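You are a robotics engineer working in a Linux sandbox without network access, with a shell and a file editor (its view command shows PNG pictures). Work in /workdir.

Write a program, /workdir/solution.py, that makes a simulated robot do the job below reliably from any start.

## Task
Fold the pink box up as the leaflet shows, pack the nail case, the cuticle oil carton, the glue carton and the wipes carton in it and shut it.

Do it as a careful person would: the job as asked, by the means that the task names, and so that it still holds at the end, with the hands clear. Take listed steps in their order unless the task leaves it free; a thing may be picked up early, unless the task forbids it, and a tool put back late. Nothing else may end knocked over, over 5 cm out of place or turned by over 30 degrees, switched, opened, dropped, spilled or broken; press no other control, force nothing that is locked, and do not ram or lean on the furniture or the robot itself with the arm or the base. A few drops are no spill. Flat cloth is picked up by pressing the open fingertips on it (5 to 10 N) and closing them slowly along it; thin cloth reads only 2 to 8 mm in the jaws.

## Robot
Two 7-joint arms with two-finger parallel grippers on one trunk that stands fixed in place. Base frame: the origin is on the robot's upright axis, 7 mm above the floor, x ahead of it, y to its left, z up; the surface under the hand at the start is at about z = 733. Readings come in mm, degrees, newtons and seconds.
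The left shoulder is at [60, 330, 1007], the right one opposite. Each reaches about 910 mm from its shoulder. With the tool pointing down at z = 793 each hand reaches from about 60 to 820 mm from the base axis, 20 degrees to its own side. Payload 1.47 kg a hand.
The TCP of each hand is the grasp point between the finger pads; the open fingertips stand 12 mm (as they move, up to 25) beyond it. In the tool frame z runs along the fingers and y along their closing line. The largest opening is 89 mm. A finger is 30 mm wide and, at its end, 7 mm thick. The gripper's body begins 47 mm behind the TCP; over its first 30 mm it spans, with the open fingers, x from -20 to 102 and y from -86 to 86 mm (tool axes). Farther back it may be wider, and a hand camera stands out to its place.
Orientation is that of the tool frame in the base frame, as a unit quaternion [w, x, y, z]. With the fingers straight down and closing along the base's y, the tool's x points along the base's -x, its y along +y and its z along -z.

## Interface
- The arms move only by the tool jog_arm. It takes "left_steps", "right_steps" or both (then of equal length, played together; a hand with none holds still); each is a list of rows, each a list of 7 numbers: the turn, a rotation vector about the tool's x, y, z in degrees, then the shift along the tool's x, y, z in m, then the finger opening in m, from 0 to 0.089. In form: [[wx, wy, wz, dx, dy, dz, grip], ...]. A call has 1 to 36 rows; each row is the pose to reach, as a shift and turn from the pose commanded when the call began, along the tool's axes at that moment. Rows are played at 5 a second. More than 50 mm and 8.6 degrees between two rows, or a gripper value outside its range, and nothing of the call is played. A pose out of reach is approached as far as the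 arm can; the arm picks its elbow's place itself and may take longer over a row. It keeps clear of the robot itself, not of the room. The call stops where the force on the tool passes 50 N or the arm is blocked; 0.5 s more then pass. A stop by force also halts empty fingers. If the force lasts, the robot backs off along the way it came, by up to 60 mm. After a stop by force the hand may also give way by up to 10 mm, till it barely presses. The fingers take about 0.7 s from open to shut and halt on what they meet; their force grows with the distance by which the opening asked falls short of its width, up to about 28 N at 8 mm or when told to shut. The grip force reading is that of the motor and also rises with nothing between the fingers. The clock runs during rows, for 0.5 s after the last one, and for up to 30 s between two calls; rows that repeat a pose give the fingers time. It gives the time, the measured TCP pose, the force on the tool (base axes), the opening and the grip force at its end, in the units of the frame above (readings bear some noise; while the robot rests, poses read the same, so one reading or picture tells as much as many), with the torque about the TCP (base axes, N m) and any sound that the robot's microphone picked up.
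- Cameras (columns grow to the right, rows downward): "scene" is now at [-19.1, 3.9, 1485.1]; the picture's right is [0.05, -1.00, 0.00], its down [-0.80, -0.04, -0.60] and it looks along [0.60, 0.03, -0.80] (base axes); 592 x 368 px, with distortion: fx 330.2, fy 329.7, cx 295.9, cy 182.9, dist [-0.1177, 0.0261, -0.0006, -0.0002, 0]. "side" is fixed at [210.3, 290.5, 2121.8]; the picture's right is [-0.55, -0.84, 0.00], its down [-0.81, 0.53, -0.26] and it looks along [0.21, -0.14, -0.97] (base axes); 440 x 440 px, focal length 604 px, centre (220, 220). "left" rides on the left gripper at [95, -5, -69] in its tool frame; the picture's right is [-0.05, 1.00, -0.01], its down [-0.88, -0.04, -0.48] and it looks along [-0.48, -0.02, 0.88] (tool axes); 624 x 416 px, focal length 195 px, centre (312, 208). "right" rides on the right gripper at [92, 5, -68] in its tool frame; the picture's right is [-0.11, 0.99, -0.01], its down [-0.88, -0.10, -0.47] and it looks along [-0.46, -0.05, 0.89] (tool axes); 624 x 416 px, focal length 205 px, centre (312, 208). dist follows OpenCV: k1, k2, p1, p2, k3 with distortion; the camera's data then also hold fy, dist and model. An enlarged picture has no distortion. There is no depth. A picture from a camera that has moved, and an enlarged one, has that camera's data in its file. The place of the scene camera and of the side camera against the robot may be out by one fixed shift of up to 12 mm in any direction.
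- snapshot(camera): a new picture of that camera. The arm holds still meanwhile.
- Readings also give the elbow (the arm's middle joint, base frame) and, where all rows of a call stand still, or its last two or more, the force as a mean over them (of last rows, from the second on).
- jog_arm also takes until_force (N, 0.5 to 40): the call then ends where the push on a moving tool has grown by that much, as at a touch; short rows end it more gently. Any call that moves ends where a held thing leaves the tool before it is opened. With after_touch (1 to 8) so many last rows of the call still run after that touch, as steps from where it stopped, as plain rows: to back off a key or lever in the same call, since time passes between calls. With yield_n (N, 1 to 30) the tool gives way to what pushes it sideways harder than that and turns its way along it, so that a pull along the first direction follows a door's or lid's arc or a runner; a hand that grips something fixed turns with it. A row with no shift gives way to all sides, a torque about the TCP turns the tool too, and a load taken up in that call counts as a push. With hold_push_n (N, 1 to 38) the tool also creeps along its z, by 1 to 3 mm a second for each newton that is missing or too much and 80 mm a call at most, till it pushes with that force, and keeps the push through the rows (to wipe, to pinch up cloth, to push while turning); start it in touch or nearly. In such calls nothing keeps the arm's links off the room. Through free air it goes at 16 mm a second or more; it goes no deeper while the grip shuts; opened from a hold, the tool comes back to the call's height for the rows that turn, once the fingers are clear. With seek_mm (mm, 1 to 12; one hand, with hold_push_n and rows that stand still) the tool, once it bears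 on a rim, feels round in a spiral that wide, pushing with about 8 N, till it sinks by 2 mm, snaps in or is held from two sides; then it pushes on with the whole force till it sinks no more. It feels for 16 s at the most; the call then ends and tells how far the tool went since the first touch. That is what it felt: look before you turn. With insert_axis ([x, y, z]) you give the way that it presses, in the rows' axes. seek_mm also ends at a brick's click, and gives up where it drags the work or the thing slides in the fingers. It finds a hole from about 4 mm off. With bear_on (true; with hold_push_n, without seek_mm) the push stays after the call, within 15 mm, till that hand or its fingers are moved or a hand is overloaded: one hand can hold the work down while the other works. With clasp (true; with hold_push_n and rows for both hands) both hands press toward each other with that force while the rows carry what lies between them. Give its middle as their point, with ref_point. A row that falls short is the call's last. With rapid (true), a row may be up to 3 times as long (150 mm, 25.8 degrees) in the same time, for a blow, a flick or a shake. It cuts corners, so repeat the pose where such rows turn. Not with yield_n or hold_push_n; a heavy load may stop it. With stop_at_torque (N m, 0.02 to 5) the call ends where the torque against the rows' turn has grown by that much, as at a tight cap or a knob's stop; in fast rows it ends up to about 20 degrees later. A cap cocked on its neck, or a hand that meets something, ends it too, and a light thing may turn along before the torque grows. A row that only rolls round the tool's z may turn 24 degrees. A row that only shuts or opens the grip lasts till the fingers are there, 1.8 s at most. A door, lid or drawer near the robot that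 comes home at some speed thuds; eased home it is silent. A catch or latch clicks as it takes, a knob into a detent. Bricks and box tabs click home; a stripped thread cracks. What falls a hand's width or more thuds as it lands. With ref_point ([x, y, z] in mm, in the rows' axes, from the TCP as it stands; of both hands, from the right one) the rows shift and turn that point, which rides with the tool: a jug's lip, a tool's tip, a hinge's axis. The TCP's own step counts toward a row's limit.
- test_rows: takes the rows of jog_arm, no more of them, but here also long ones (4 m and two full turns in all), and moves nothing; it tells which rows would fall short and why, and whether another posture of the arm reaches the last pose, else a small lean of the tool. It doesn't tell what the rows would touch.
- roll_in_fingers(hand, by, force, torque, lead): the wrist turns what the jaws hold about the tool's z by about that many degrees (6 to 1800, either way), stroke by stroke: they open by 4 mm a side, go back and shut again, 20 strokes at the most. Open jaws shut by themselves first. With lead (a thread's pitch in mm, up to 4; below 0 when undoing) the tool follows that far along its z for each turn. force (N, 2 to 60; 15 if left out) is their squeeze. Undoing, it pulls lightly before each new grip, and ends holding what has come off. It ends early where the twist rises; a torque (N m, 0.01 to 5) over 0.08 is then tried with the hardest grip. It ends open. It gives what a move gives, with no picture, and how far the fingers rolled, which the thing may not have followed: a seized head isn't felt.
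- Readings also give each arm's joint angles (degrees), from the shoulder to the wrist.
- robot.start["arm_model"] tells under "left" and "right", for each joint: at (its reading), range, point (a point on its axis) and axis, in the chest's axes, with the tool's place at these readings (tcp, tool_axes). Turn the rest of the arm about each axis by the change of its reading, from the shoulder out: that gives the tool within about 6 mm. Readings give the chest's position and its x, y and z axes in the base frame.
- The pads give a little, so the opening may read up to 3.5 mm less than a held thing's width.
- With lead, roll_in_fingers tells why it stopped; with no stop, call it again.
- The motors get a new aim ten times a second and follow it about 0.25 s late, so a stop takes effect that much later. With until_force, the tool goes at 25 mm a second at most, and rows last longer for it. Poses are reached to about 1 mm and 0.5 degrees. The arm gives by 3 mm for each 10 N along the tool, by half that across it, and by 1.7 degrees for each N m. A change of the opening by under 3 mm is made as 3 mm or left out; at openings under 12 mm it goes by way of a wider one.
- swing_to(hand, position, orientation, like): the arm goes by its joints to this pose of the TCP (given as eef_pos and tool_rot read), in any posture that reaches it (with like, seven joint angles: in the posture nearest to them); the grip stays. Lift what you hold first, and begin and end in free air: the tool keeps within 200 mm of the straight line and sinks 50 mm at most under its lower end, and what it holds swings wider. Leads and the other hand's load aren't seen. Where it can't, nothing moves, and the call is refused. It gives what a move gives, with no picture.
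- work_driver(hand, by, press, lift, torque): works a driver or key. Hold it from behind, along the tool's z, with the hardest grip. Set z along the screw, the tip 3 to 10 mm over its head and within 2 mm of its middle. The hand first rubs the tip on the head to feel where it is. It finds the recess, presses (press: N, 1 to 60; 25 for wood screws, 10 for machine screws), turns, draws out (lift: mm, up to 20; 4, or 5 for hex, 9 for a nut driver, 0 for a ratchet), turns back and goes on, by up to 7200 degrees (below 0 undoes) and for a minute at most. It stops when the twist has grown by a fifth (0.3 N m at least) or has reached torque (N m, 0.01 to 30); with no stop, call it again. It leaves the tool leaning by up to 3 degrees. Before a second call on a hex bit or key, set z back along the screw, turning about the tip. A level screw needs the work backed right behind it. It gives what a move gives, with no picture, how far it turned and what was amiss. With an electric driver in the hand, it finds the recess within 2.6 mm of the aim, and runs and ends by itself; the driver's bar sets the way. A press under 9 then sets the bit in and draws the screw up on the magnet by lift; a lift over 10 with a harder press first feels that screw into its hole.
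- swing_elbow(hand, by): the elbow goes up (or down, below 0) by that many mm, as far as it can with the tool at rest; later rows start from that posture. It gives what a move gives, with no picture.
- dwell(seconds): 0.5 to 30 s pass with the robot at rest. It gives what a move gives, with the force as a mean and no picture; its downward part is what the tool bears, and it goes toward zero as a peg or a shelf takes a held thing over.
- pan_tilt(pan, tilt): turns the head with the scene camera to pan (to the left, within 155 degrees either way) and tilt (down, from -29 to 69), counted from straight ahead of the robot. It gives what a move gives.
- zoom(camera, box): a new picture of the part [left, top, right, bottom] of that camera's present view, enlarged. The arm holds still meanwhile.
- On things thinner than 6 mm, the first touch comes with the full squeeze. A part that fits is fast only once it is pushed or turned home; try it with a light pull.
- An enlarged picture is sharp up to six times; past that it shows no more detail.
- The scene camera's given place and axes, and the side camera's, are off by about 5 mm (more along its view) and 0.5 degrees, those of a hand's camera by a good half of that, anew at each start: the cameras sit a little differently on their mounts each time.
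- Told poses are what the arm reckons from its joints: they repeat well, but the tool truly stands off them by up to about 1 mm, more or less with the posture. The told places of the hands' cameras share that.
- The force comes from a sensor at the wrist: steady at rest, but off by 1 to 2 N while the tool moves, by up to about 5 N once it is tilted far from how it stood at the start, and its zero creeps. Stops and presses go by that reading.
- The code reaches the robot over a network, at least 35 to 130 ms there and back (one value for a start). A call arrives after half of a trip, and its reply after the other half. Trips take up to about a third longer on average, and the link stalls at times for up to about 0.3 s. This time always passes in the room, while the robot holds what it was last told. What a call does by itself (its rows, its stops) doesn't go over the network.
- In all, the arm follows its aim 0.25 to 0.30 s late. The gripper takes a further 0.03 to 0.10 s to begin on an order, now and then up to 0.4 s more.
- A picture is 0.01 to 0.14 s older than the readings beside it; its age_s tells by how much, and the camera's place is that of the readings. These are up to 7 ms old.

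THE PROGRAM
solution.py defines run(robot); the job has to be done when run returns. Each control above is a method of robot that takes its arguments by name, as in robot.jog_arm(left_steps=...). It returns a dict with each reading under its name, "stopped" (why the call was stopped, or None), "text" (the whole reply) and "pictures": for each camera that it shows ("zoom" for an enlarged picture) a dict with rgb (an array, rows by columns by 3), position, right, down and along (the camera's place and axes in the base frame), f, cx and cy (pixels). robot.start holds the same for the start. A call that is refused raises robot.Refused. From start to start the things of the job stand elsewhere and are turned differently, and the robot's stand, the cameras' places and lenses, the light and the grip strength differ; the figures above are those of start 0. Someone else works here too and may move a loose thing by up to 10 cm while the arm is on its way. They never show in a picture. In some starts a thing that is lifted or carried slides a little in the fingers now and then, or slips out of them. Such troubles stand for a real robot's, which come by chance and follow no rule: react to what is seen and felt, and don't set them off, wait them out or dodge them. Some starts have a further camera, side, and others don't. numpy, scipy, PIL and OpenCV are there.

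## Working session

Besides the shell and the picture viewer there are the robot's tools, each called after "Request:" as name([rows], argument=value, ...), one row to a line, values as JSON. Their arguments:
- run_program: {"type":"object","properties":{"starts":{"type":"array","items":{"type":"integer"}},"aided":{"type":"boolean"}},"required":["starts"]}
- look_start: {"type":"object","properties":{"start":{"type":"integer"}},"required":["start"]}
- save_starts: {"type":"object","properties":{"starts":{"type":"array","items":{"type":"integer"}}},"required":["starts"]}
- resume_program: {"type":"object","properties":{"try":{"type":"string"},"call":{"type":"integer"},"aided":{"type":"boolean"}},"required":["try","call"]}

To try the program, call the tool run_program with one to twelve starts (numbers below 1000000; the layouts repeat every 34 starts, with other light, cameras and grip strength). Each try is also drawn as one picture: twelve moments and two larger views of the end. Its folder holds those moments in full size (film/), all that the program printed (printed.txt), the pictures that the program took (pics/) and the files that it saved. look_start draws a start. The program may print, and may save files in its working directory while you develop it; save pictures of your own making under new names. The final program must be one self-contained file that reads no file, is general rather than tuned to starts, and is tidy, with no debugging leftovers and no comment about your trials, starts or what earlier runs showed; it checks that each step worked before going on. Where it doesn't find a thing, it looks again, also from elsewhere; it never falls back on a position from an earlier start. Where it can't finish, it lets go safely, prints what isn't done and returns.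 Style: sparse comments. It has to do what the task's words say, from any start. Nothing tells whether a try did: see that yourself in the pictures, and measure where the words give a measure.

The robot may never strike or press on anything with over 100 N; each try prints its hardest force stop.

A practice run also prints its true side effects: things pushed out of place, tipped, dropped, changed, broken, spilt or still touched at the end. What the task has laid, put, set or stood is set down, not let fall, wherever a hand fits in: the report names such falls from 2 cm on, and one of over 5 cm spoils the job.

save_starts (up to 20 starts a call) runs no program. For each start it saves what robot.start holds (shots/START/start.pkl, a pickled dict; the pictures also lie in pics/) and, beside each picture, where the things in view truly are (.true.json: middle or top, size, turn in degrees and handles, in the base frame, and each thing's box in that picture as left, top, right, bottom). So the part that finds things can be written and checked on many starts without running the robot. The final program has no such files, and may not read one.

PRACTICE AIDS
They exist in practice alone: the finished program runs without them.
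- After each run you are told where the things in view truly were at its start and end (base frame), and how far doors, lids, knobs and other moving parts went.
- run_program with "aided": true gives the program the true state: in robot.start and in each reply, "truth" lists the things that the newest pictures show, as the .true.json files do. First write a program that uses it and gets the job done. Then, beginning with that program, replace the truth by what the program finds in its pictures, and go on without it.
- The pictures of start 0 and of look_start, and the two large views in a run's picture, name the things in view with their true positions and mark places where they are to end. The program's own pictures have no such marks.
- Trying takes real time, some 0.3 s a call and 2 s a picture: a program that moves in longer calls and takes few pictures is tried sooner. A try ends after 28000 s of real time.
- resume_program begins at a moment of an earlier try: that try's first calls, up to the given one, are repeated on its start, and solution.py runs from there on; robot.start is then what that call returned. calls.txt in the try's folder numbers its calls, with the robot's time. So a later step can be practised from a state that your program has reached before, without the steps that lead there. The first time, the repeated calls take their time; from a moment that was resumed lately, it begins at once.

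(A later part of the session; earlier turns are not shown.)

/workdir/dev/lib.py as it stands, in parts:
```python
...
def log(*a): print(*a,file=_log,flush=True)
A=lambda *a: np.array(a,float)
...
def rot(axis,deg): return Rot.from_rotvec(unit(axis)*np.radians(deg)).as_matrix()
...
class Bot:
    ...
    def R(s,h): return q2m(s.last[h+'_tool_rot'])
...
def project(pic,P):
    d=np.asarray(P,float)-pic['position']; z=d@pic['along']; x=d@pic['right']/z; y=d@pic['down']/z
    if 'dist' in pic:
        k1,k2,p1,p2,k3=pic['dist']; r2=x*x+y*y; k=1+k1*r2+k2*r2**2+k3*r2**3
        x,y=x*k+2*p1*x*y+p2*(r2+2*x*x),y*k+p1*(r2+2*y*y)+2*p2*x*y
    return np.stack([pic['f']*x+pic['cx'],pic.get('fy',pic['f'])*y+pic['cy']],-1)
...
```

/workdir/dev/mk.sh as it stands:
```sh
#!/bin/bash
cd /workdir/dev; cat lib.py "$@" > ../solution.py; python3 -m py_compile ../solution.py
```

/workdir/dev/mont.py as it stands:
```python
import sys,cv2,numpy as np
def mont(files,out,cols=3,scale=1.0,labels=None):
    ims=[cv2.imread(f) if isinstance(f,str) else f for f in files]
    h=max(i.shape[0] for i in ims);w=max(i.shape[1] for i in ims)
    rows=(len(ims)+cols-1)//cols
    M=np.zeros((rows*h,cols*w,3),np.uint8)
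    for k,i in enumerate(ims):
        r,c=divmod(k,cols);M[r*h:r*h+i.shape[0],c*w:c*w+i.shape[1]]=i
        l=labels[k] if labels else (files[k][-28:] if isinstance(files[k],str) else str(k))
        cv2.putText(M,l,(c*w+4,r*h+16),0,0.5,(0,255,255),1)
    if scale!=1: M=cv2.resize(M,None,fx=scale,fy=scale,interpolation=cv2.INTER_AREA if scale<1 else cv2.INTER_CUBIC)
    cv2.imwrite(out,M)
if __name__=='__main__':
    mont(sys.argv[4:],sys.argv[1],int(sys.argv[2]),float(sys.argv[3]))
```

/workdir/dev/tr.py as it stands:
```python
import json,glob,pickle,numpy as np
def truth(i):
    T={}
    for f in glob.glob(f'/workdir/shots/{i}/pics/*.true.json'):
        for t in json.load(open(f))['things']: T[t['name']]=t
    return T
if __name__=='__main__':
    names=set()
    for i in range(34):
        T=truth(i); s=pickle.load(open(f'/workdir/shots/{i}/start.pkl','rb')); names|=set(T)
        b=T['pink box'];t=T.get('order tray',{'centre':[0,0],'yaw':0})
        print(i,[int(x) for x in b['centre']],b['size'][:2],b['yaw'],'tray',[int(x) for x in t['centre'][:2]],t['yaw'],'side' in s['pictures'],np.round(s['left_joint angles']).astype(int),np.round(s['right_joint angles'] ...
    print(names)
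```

View /workdir/v/a.png

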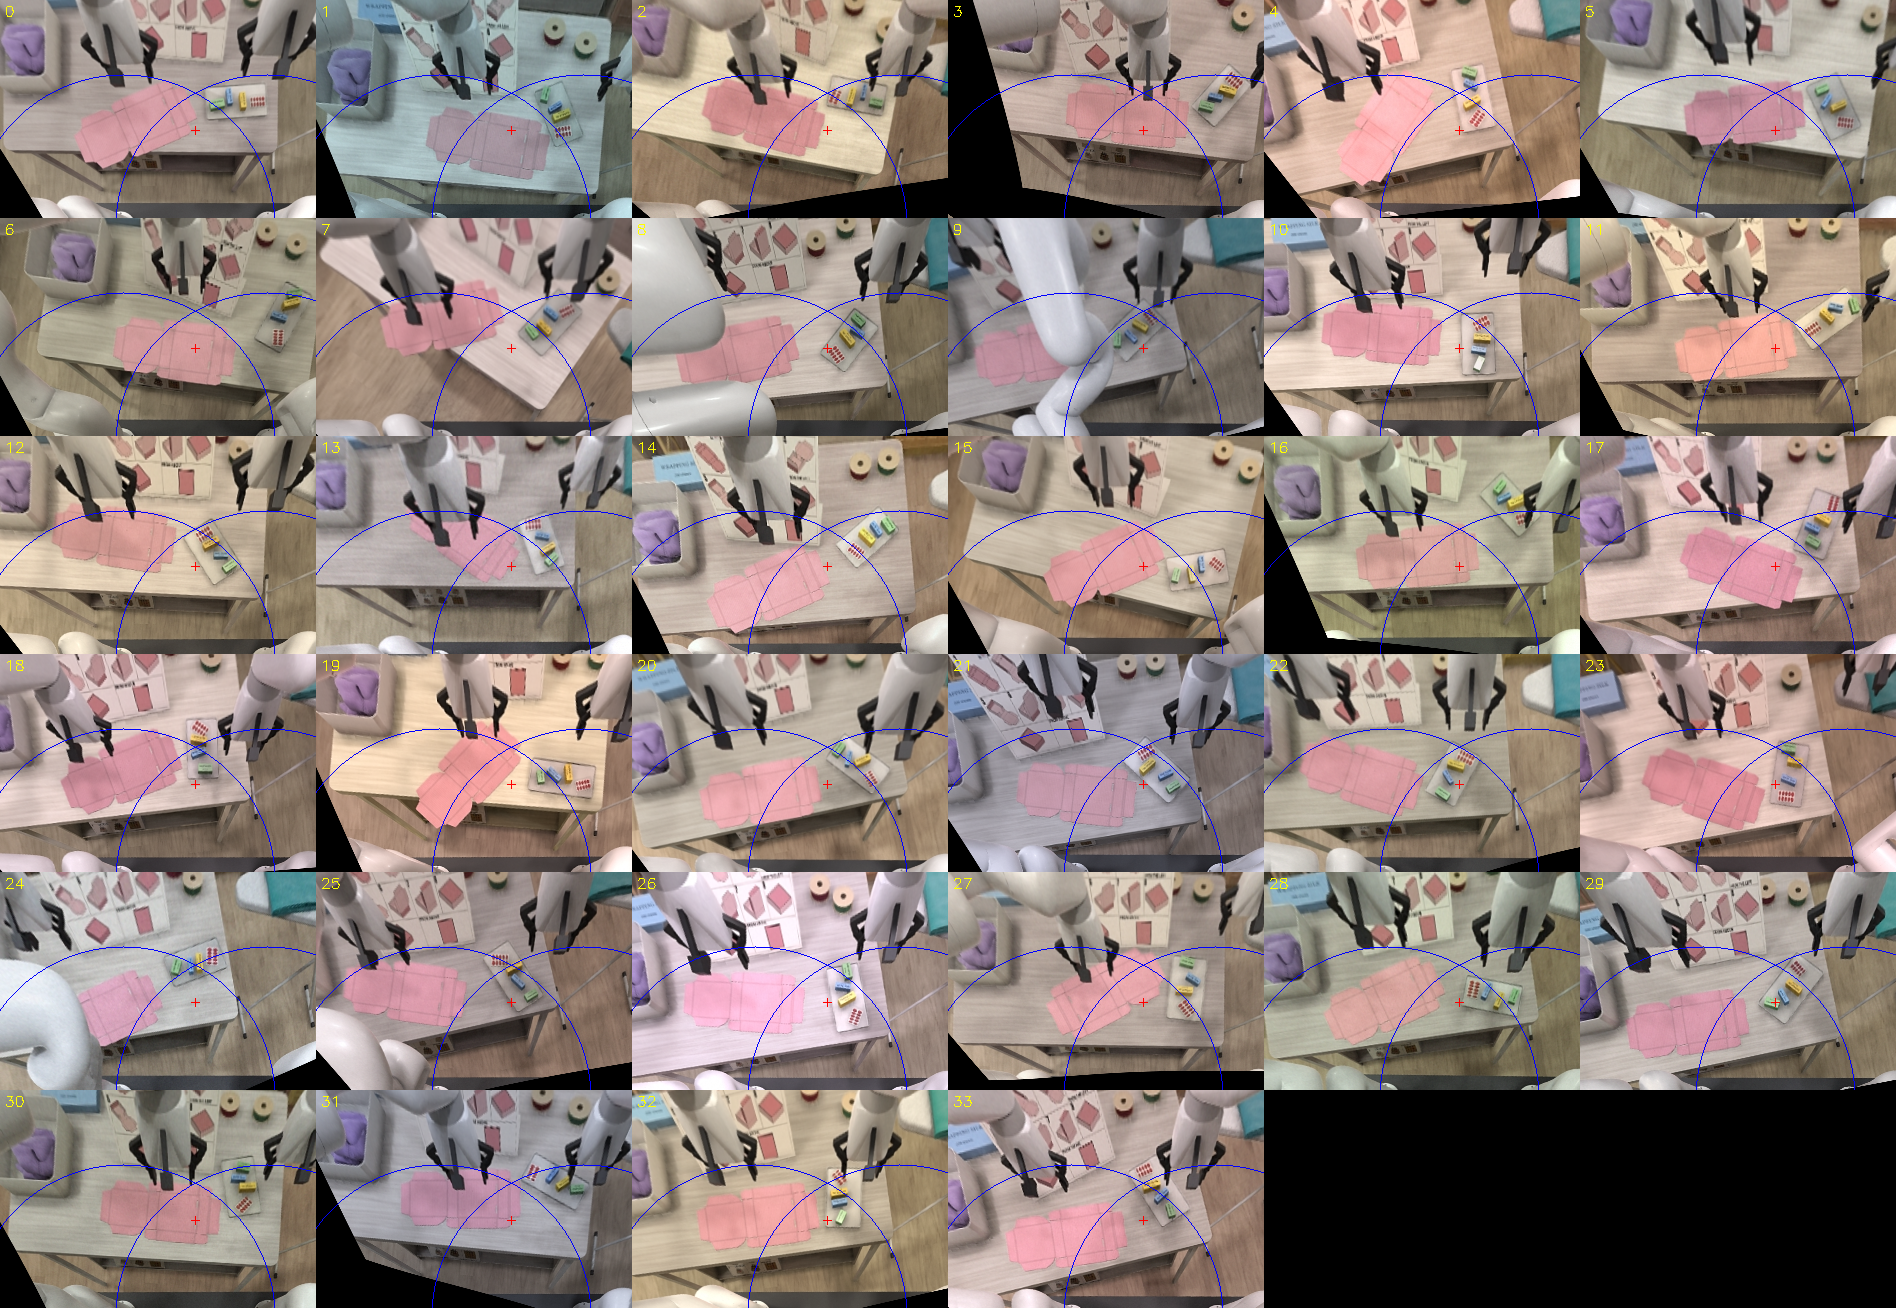

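```bash
cd /workdir && python3 - <<'E'
import sys; sys.path.insert(0,'dev')
from tr import truth
import numpy as np, pickle
seen={}
for i in range(34):
    T=truth(i)
    for k,t in T.items():
        if not k.startswith('pink'): seen.setdefault(k,[]).append((i,t))
for k,v in seen.items(): print(k,len(v),{a:b for a,b in v[0][1].items() if a not in('name','box')})
print(truth(10)['wipes carton'])
for i in range(34):
    T=truth(i); t=T.get('order tray')
    if not t: continue
    a=np.radians(t['yaw']); R=np.array([[np.cos(a),np.sin(a)],[-np.sin(a),np.cos(a)]])
    print(i,t['size'],[(*(R@(np.array(T[k]['centre'][:2])-t['centre'][:2])).astype(int).tolist(),int((T[k]['yaw']-t['yaw'])%180)) for k in('nail case','cuticle oil carton','glue carton','wipes carton')])
print([i for i in range(34) if 'side' in pickle.load(open(f'shots/{i}/start.pkl','rb'))['pictures']])
E
python3 dev/mont.py v/a.png 3 1 shots/10/pics/000_scene.png shots/27/pics/000_scene.png shots/10/pics/000_right.png shots/16/pics/000_side.png shots/9/pics/000_scene.png shots/9/pics/000_left.png
```

```text
nail case 34 {'centre': [621.0, -285.0, 745.0], 'size': [48.0, 70.0, 17.0], 'yaw': 5.0, 'tilt': 0, 'foot_top_z': [737.0, 754.0]}
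cuticle oil carton 34 {'centre': [614.0, -214.0, 748.0], 'size': [67.0, 24.0, 23.0], 'yaw': -174.0, 'tilt': 0, 'foot_top_z': [737.0, 760.0]}
glue carton 34 {'centre': [634.0, -155.0, 747.0], 'size': [67.0, 22.0, 19.0], 'yaw': -172.0, 'tilt': 0, 'foot_top_z': [737.0, 756.0]}
wipes carton 34 {'centre': [600.0, -100.0, 747.0], 'size': [65.0, 34.0, 19.0], 'yaw': -77.0, 'tilt': 0, 'foot_top_z': [737.0, 757.0]}
order tray 22 {'centre': [623.0, -189.0, 738.0], 'size': [278.0, 148.0, 9.0], 'yaw': 94.0, 'tilt': 0, 'foot_top_z': [733.0, 742.0]}
{'name': 'wipes carton', 'centre': [417.0, -82.0, 749.0], 'size': [60.0, 32.0, 18.0], 'yaw': 156.0, 'tilt': 0, 'foot_top_z': [740.0, 758.0], 'box': [146, 133, 173, 171]}
0 [278.0, 148.0, 9.0] [(-95, 8, 91), (-24, 10, 92), (33, -13, 94), (90, 16, 9)]
1 [266.0, 141.0, 9.0] [(-82, 14, 168), (-19, 0, 90), (26, 10, 99), (94, 29, 143)]
2 [261.0, 140.0, 10.0] [(-96, -24, 169), (-24, -22, 86), (27, 12, 89), (89, -24, 178)]
5 [273.0, 160.0, 8.0] [(-90, -15, 148), (-16, -9, 88), (27, 26, 121), (84, 22, 87)]
6 [298.0, 140.0, 10.0] [(-94, -25, 116), (53, -2, 133), (-19, 16, 100), (102, 6, 129)]
7 [279.0, 155.0, 9.0] [(-86, 22, 69), (48, 3, 88), (-23, -20, 92), (93, -25, 80)]
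8 [262.0, 146.0, 9.0] [(-90, 5, 163), (-9, 7, 77), (42, -10, 94), (88, 19, 84)]
9 [264.0, 156.0, 10.0] [(-91, 10, 174), (-22, 11, 105), (38, 14, 91), (93, -16, 44)]
10 [284.0, 156.0, 9.0] [(-91, 18, 25), (-14, 16, 83), (38, 0, 78), (99, -1, 153)]
12 [260.0, 159.0, 10.0] [(-86, 10, 179), (-27, 5, 84), (38, 15, 57), (100, 22, 92)]
13 [267.0, 151.0, 9.0] [(-94, -8, 166), (44, 12, 101), (-21, 9, 61), (93, 13, 114)]
18 [272.0, 145.0, 9.0] [(-89, -5, 143), (-25, -15, 78), (28, -19, 110), (98, 9, 87)]
19 [297.0, 151.0, 9.0] [(-99, 20, 111), (-22, -12, 103), (40, 0, 144), (98, 15, 104)]
21 [290.0, 156.0, 10.0] [(-87, 24, 164), (-34, -26, 85), (49, 5, 69), (109, -10, 75)]
22 [263.0, 156.0, 8.0] [(-91, 16, 3), (-29, -1, 102), (32, -7, 62), (107, 8, 85)]
26 [294.0, 151.0, 9.0] [(-92, -16, 59), (-15, 8, 108), (43, 13, 71), (108, -18, 1)]
27 [291.0, 161.0, 9.0] [(-94, -8, 135), (-22, 13, 92), (34, -20, 64), (110, 14, 82)]
28 [265.0, 143.0, 9.0] [(-88, 11, 178), (32, -25, 77), (-28, 8, 75), (94, 8, 80)]
29 [295.0, 159.0, 9.0] [(-88, -27, 169), (-4, 11, 89), (56, 1, 67), (110, -21, 109)]
30 [263.0, 154.0, 9.0] [(-85, 0, 37), (-18, -21, 85), (27, 11, 77), (76, -18, 70)]
31 [289.0, 139.0, 10.0] [(-106, -17, 7), (38, 0, 65), (-23, 11, 83), (103, 11, 34)]
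32 [270.0, 161.0, 9.0] [(-88, -23, 133), (-7, -23, 101), (30, -18, 103), (95, -9, 157)]
[0, 1, 2, 3, 4, 5, 6, 7, 8, 9, 10, 11, 12, 13, 14, 15, 16, 17, 18, 19, 20, 21, 22, 23, 24, 25, 26, 27, 28, 29, 30, 31, 32, 33]
```

View /workdir/v/a.png

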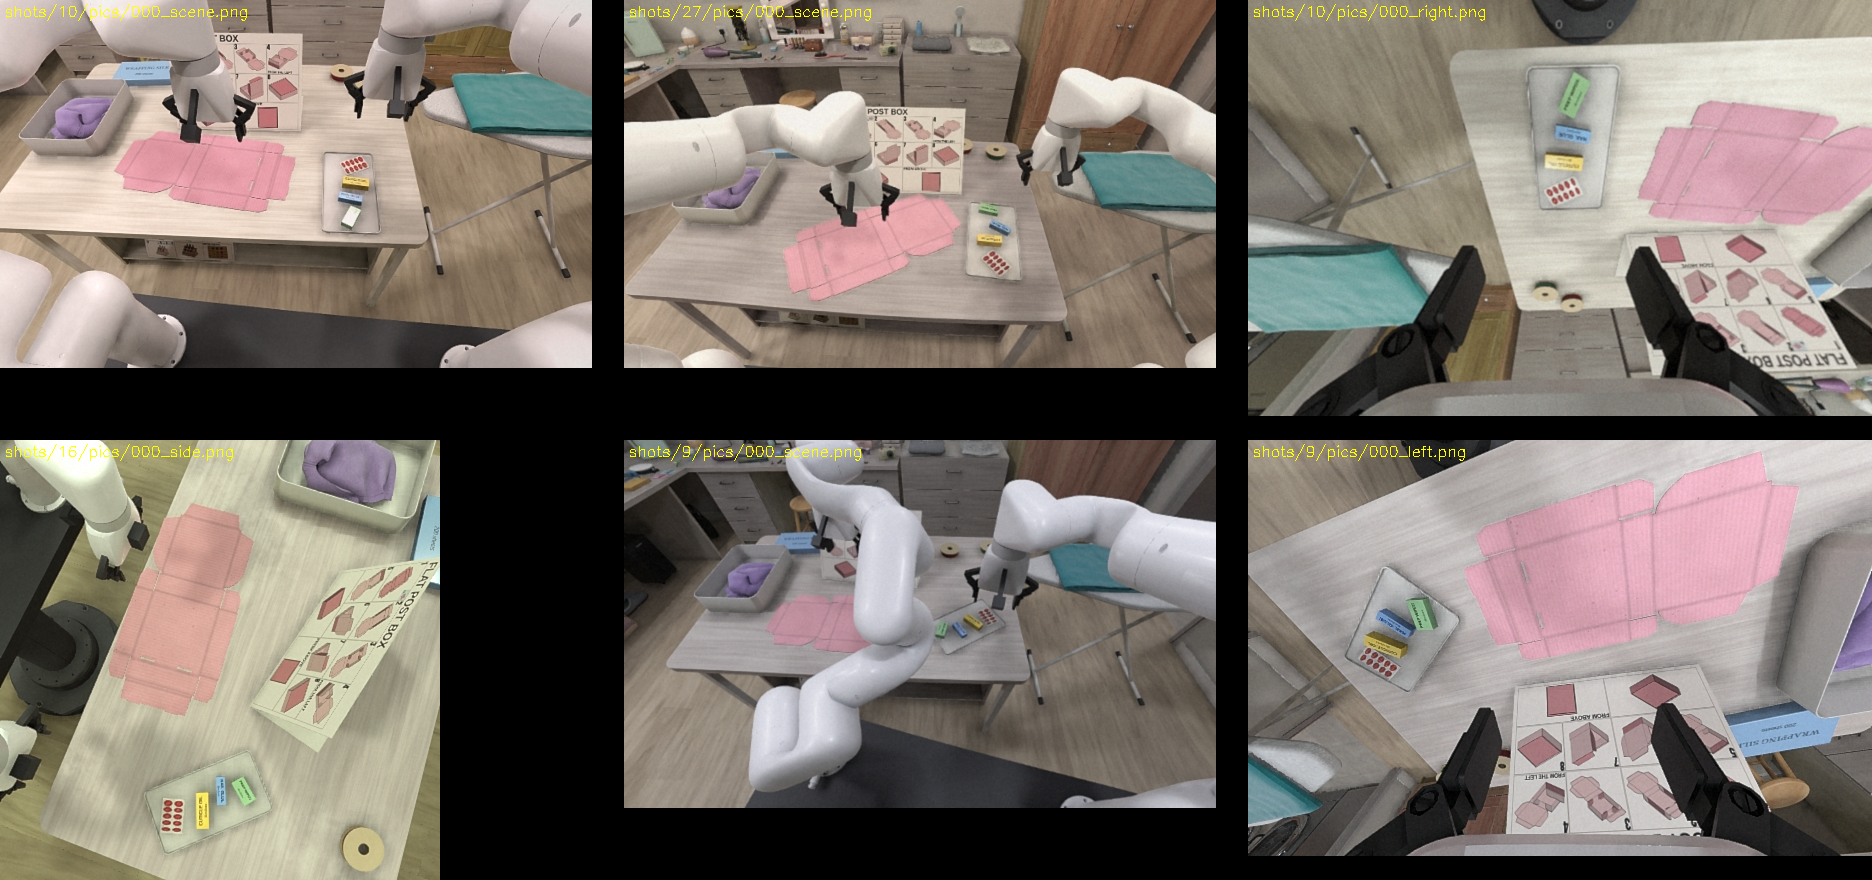

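```bash
cd /workdir && cat dev/rect.py; cat runs/057_start16/pics/213_zoom.json; cat runs/057_start16/pics/*scene.json | tail -40 | tr -d ' \n' | cut -c1-600; python3 -c "
import pickle
s=pickle.load(open('shots/9/start.pkl','rb')); print(); print(s.keys()); print(s['arm_model']['left']['range'], s['left_joint angles'], s['left_eef_pos']); print({k:v for k,v in s['pictures']['scene'].items() if k!='rgb'})
import numpy as np
for i in range(34):
    s=pickle.load(open(f'shots/{i}/start.pkl','rb'))
    if abs(s['left_joint angles'][2])>60 or abs(s['right_joint angles'][2])>60 or abs(s['left_joint angles'][4])>60 or abs(s['right_joint angles'][4])>60: print(i,np.round(s['left_joint angles']),np.round(s['right_joint angles']),s['left_eef_pos'])
"
```

```text
import sys,os; sys.path.insert(0,'/workdir/dev'); os.chdir('/tmp')
from lib import *
os.chdir('/workdir')
from tr import truth
# average true geometry in the box frame
acc={}
for i in range(34):
    T=truth(i); b=T['pink box']; 
    P=[(n,k,np.array(t[k]).reshape(-1)[:3]) for n,t in T.items() if n.startswith('pink box ') for k in('centre','pivot','handles','top') if k in t]
    yaw=b['yaw']; c=np.array(b['centre']); R=rot(Z,yaw)
    num=den=0
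    for n,k,p in P:
        q=R.T@(p-c)
        if n[9:] in('lid','lid flap','inner wall','wall top','front wall','back wall'): num+=-q[0]*q[1]; den+=q[1]**2
    R=rot(Z,yaw+np.degrees(num/den))
    for n,k,p in P: acc.setdefault((n[9:],k),[]).append(R.T@(p-c))
for k in sorted(acc): print(k,np.mean(acc[k],0),len(acc[k]))
pics=pickle.load(open('runs/004_start0/blank.pkl','rb'))
c=A(547,198,735.5); Rb=rot(Z,23.2); s=3
vv,uu=np.meshgrid(np.arange(-220,380,1/s),np.arange(-150,150,1/s))
P=c+np.stack([uu,vv,0*uu],-1)@Rb.T
out=np.zeros(uu.shape+(3,),np.uint8); best=np.full(uu.shape,1e9)
for p in pics:
    m=project(p,P).astype(np.float32); H,W=p['rgb'].shape[:2]
    d=np.maximum(abs(m[...,0]-W/2)/W,abs(m[...,1]-H/2)/H)
    im=cv2.remap(p['rgb'][...,::-1],m[...,0],m[...,1],cv2.INTER_CUBIC); k=d<best; out[k]=im[k]; best[k]=d[k]
for v in range(-220,380,20): cv2.line(out,((v+220)*s,0),((v+220)*s,12),(255,0,0)); cv2.putText(out,str(v),((v+220)*s-14,24),0,0.4,(255,0,0))
for u in range(-140,150,20): cv2.putText(out,str(u),(0,(u+150)*s+4),0,0.4,(255,0,0))
for v in range(-220,380,20):
    for u in range(-140,150,20): cv2.circle(out,((v+220)*s,(u+150)*s),1,(255,0,0),-1)
cv2.imwrite('v/a.png',out)
{"position": [-16.8, -11.4, 1490.0], "right": [-0.1295, -0.9916, -0.0003], "down": [-0.7609, 0.0995, -0.6412], "along": [0.6358, -0.0829, -0.7674], "f": 1712.2, "cx": 1003.5, "cy": 401.8, "age_s": 0.032}{"position":[-16.9,-11.5,1490.0],"right":[-0.1295,-0.9916,-0.0003],"down":[-0.7608,0.0996,-0.6413],"along":[0.6359,-0.0828,-0.7673],"f":327.8,"cx":298.4,"cy":180.6,"fy":327.9,"dist":[-0.0847,0.0204,-0.0002,-0.0004,0],"model":"radial","age_s":0.028}

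dict_keys(['stopped', 'text', 'time_s', 'left_eef_pos', 'left_tool_rot', 'left_wrist_force', 'left_ft_torque', 'left_opening', 'left_gripper_force', 'left_joint angles', 'left_elbow', 'right_eef_pos', 'right_tool_rot', 'right_wrist_force', 'right_ft_torque', 'right_opening', 'right_gripper_force', 'right_joint angles', 'right_elbow', 'chest position', 'chest axes', 'head pan, tilt', 'pictures', 'arm_model'])
[[-175.0, 175.0], [-116.0, 118.0], [-175.0, 175.0], [-3.0, 181.0], [-175.0, 175.0], [-95.0, 178.0], [-175.0, 175.0]] [58.0, 64.9, -116.6, 101.1, 58.5, 108.4, 125.5] [514.6, 415.7, 1052.4]
{'position': array([ -19.5,   21.5, 1488. ]), 'right': array([ 0.2522, -0.9677,  0.    ]), 'down': array([-0.7572, -0.1974, -0.6226]), 'along': array([ 0.6025,  0.157 , -0.7825]), 'f': 259.0, 'cx': 305.6, 'cy': 182.3, 'fy': 257.9, 'dist': array([-0.0758,  0.0243, -0.001 , -0.0006,  0.    ]), 'model': 'radial', 'age_s': 0.042}
2 [  51.  -15.  -24.  122.   -6.   71. -150.] [ 100.  -28.  -68.  119.  -27.   74. -138.] [432.3, 165.0, 1019.3]
9 [  58.   65. -117.  101.   58.  108.  126.] [  26.    6.   13.  101.   -2.   72. -141.] [514.6, 415.7, 1052.4]
13 [  44.  -24.  -10.  120.   -4.   83. -144.] [ 122.  -43.  -87.  104.  -43.   82. -136.] [364.8, 142.2, 1085.7]
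18 [  81.  -46.  -60.  129.  -39.   81. -142.] [  67.  -14.  -38.  124.   -9.   68. -147.] [439.3, 304.9, 987.6]
22 [  90.  -48.  -65.  113.  -42.   91. -147.] [  32.    6.    6.   98.   -1.   76. -142.] [484.0, 348.1, 1037.9]
23 [  45.  -10.  -28.  121.   -5.   68. -161.] [ -46.   33.   70.   91.  -31.   79. -152.] [474.3, 221.2, 999.1]
24 [-87. -23.  65. 118.  22.  73. 150.] [-43. -16.  12. 119.   3.  76. 148.] [482.4, 422.3, 1007.5]
27 [  49.  -13.  -23.  125.   -5.   68. -151.] [ 114.  -50.  -80.  102.  -49.   89. -140.] [435.1, 157.8, 996.5]
31 [  34.   -6.   -5.  117.   -1.   69. -151.] [  85.  -24.  -64.  122.  -23.   70. -149.] [447.9, 116.0, 1009.1]
33 [  84.  -46.  -61.  127.  -40.   81. -140.] [  34.   -6.   -5.  117.   -1.   70. -150.] [445.4, 294.2, 989.8]
```

View /workdir/v/blank.png

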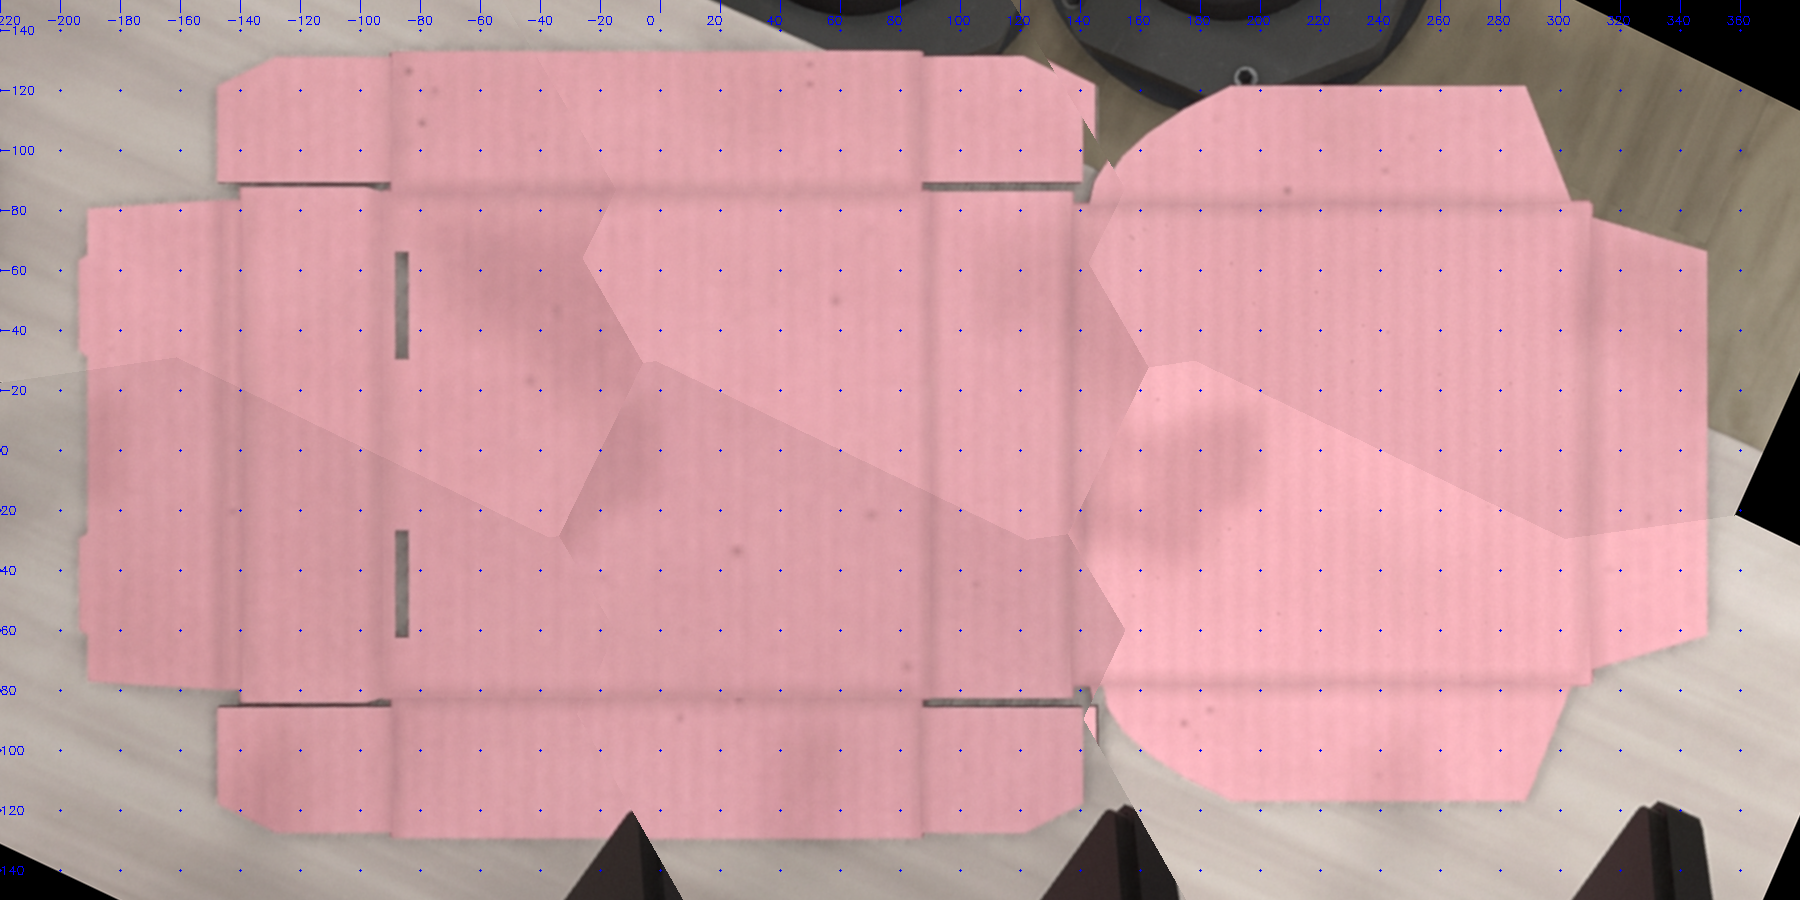

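```bash
cd /workdir
mkdir -p src; cat > /tmp/col.py <<'E'
import sys,os; sys.path.insert(0,'/workdir/dev'); os.chdir('/tmp')
from lib import *
os.chdir('/workdir')
from tr import truth
np.set_printoptions(precision=2)
out=[]
for i in range(34):
    S=pickle.load(open(f'shots/{i}/start.pkl','rb')); b=truth(i)['pink box']; c=A(*b['centre']); R=rot(Z,b['yaw'])
    row=[]
    for cam in('scene','left'):
        p=S['pictures'][cam]; H,W=p['rgb'].shape[:2]
        def col(P):
            m=project(p,P).round().astype(int); k=(m[:,0]>=0)&(m[:,0]<W)&(m[:,1]>=0)&(m[:,1]<H); return np.median(p['rgb'][m[k,1],m[k,0]],0) if k.any() else A(1,1,1)
        g=lambda a,b_:np.stack([*np.meshgrid(np.arange(*a,8.),np.arange(*b_,8.))],-1).reshape(-1,2)@np.eye(2,3)
        pk=col(c+g((-80,80),(-180,340))@R.T); tb=col(g((380,760),(-300,650))+Z*c[2]); fl=col(g((150,270),(-300,650))+Z*c[2])
        ch=lambda v:np.log(v[[0,2]]/v[1])
        row+= [*ch(pk/tb),pk[0],tb[1],*ch(fl/tb)]
    out.append(row)
out=np.array(out)
for q in(0,10,50,90,100): print(q,np.percentile(out,q,axis=0))
E
python3 /tmp/col.py
```

```text
0 [  0.05   0.   163.   140.    -0.19  -0.3    0.04   0.   121.    94.    -0.24  -0.26]
10 [  0.07   0.01 192.6  147.    -0.13  -0.23   0.07   0.02 195.35 155.9   -0.19  -0.21]
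50 [  0.16   0.06 213.5  161.    -0.02  -0.16   0.14   0.05 228.   173.    -0.09  -0.14]
90 [  0.21   0.07 243.4  177.1    0.06  -0.12   0.2    0.08 251.4  189.1    0.01   0.03]
100 [  0.23   0.09 255.   193.     0.09  -0.06   0.24   0.1  255.   209.     0.05   0.12]
```

```bash
cd /workdir && cat > /tmp/col.py <<'E'
import sys,os; sys.path.insert(0,'/workdir/dev'); os.chdir('/tmp')
from lib import *
os.chdir('/workdir')
from tr import truth
from mont import mont
ims=[]
for i in range(34):
    S=pickle.load(open(f'shots/{i}/start.pkl','rb')); b=truth(i)['pink box']; c=A(*b['centre']); R=rot(Z,b['yaw'])
    p=S['pictures']['scene']; s=3
    yy,xx=np.meshgrid(np.arange(850,-450,-s),np.arange(850,250,-s))
    m=project(p,np.stack([xx,yy,0*xx+c[2]],-1)).astype(np.float32)
    im=cv2.remap(cv2.GaussianBlur(p['rgb'].astype(np.float32),(0,0),1),m[...,0],m[...,1],cv2.INTER_LINEAR).reshape(-1,3); im=im[im.min(1)>40]
    h=np.histogram2d(-np.log(im[:,2]/im[:,1]),np.log(im[:,0]/im[:,1]),[np.arange(-.25,.35,.005),np.arange(-.25,.65,.005)])[0]
    v=cv2.applyColorMap((np.sqrt(h/h.max())*255).astype(np.uint8),cv2.COLORMAP_JET); v[50,::20]=255; v[::20,50]=255; v[50,10::20]=255; ims.append(v)
    if i in(0,13,24): u=project(p,c+R@A(-60,0,0)).astype(int); print(p['rgb'][u[1],u[0]],cv2.imread(f'shots/{i}/pics/000_scene.png')[u[1],u[0],::-1])
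mont(ims,'v/a.png',7)
E
python3 /tmp/col.py
```

```text
[217 159 167] [217 159 167]
[219 165 180] [219 165 180]
[217 166 187] [217 166 187]
```

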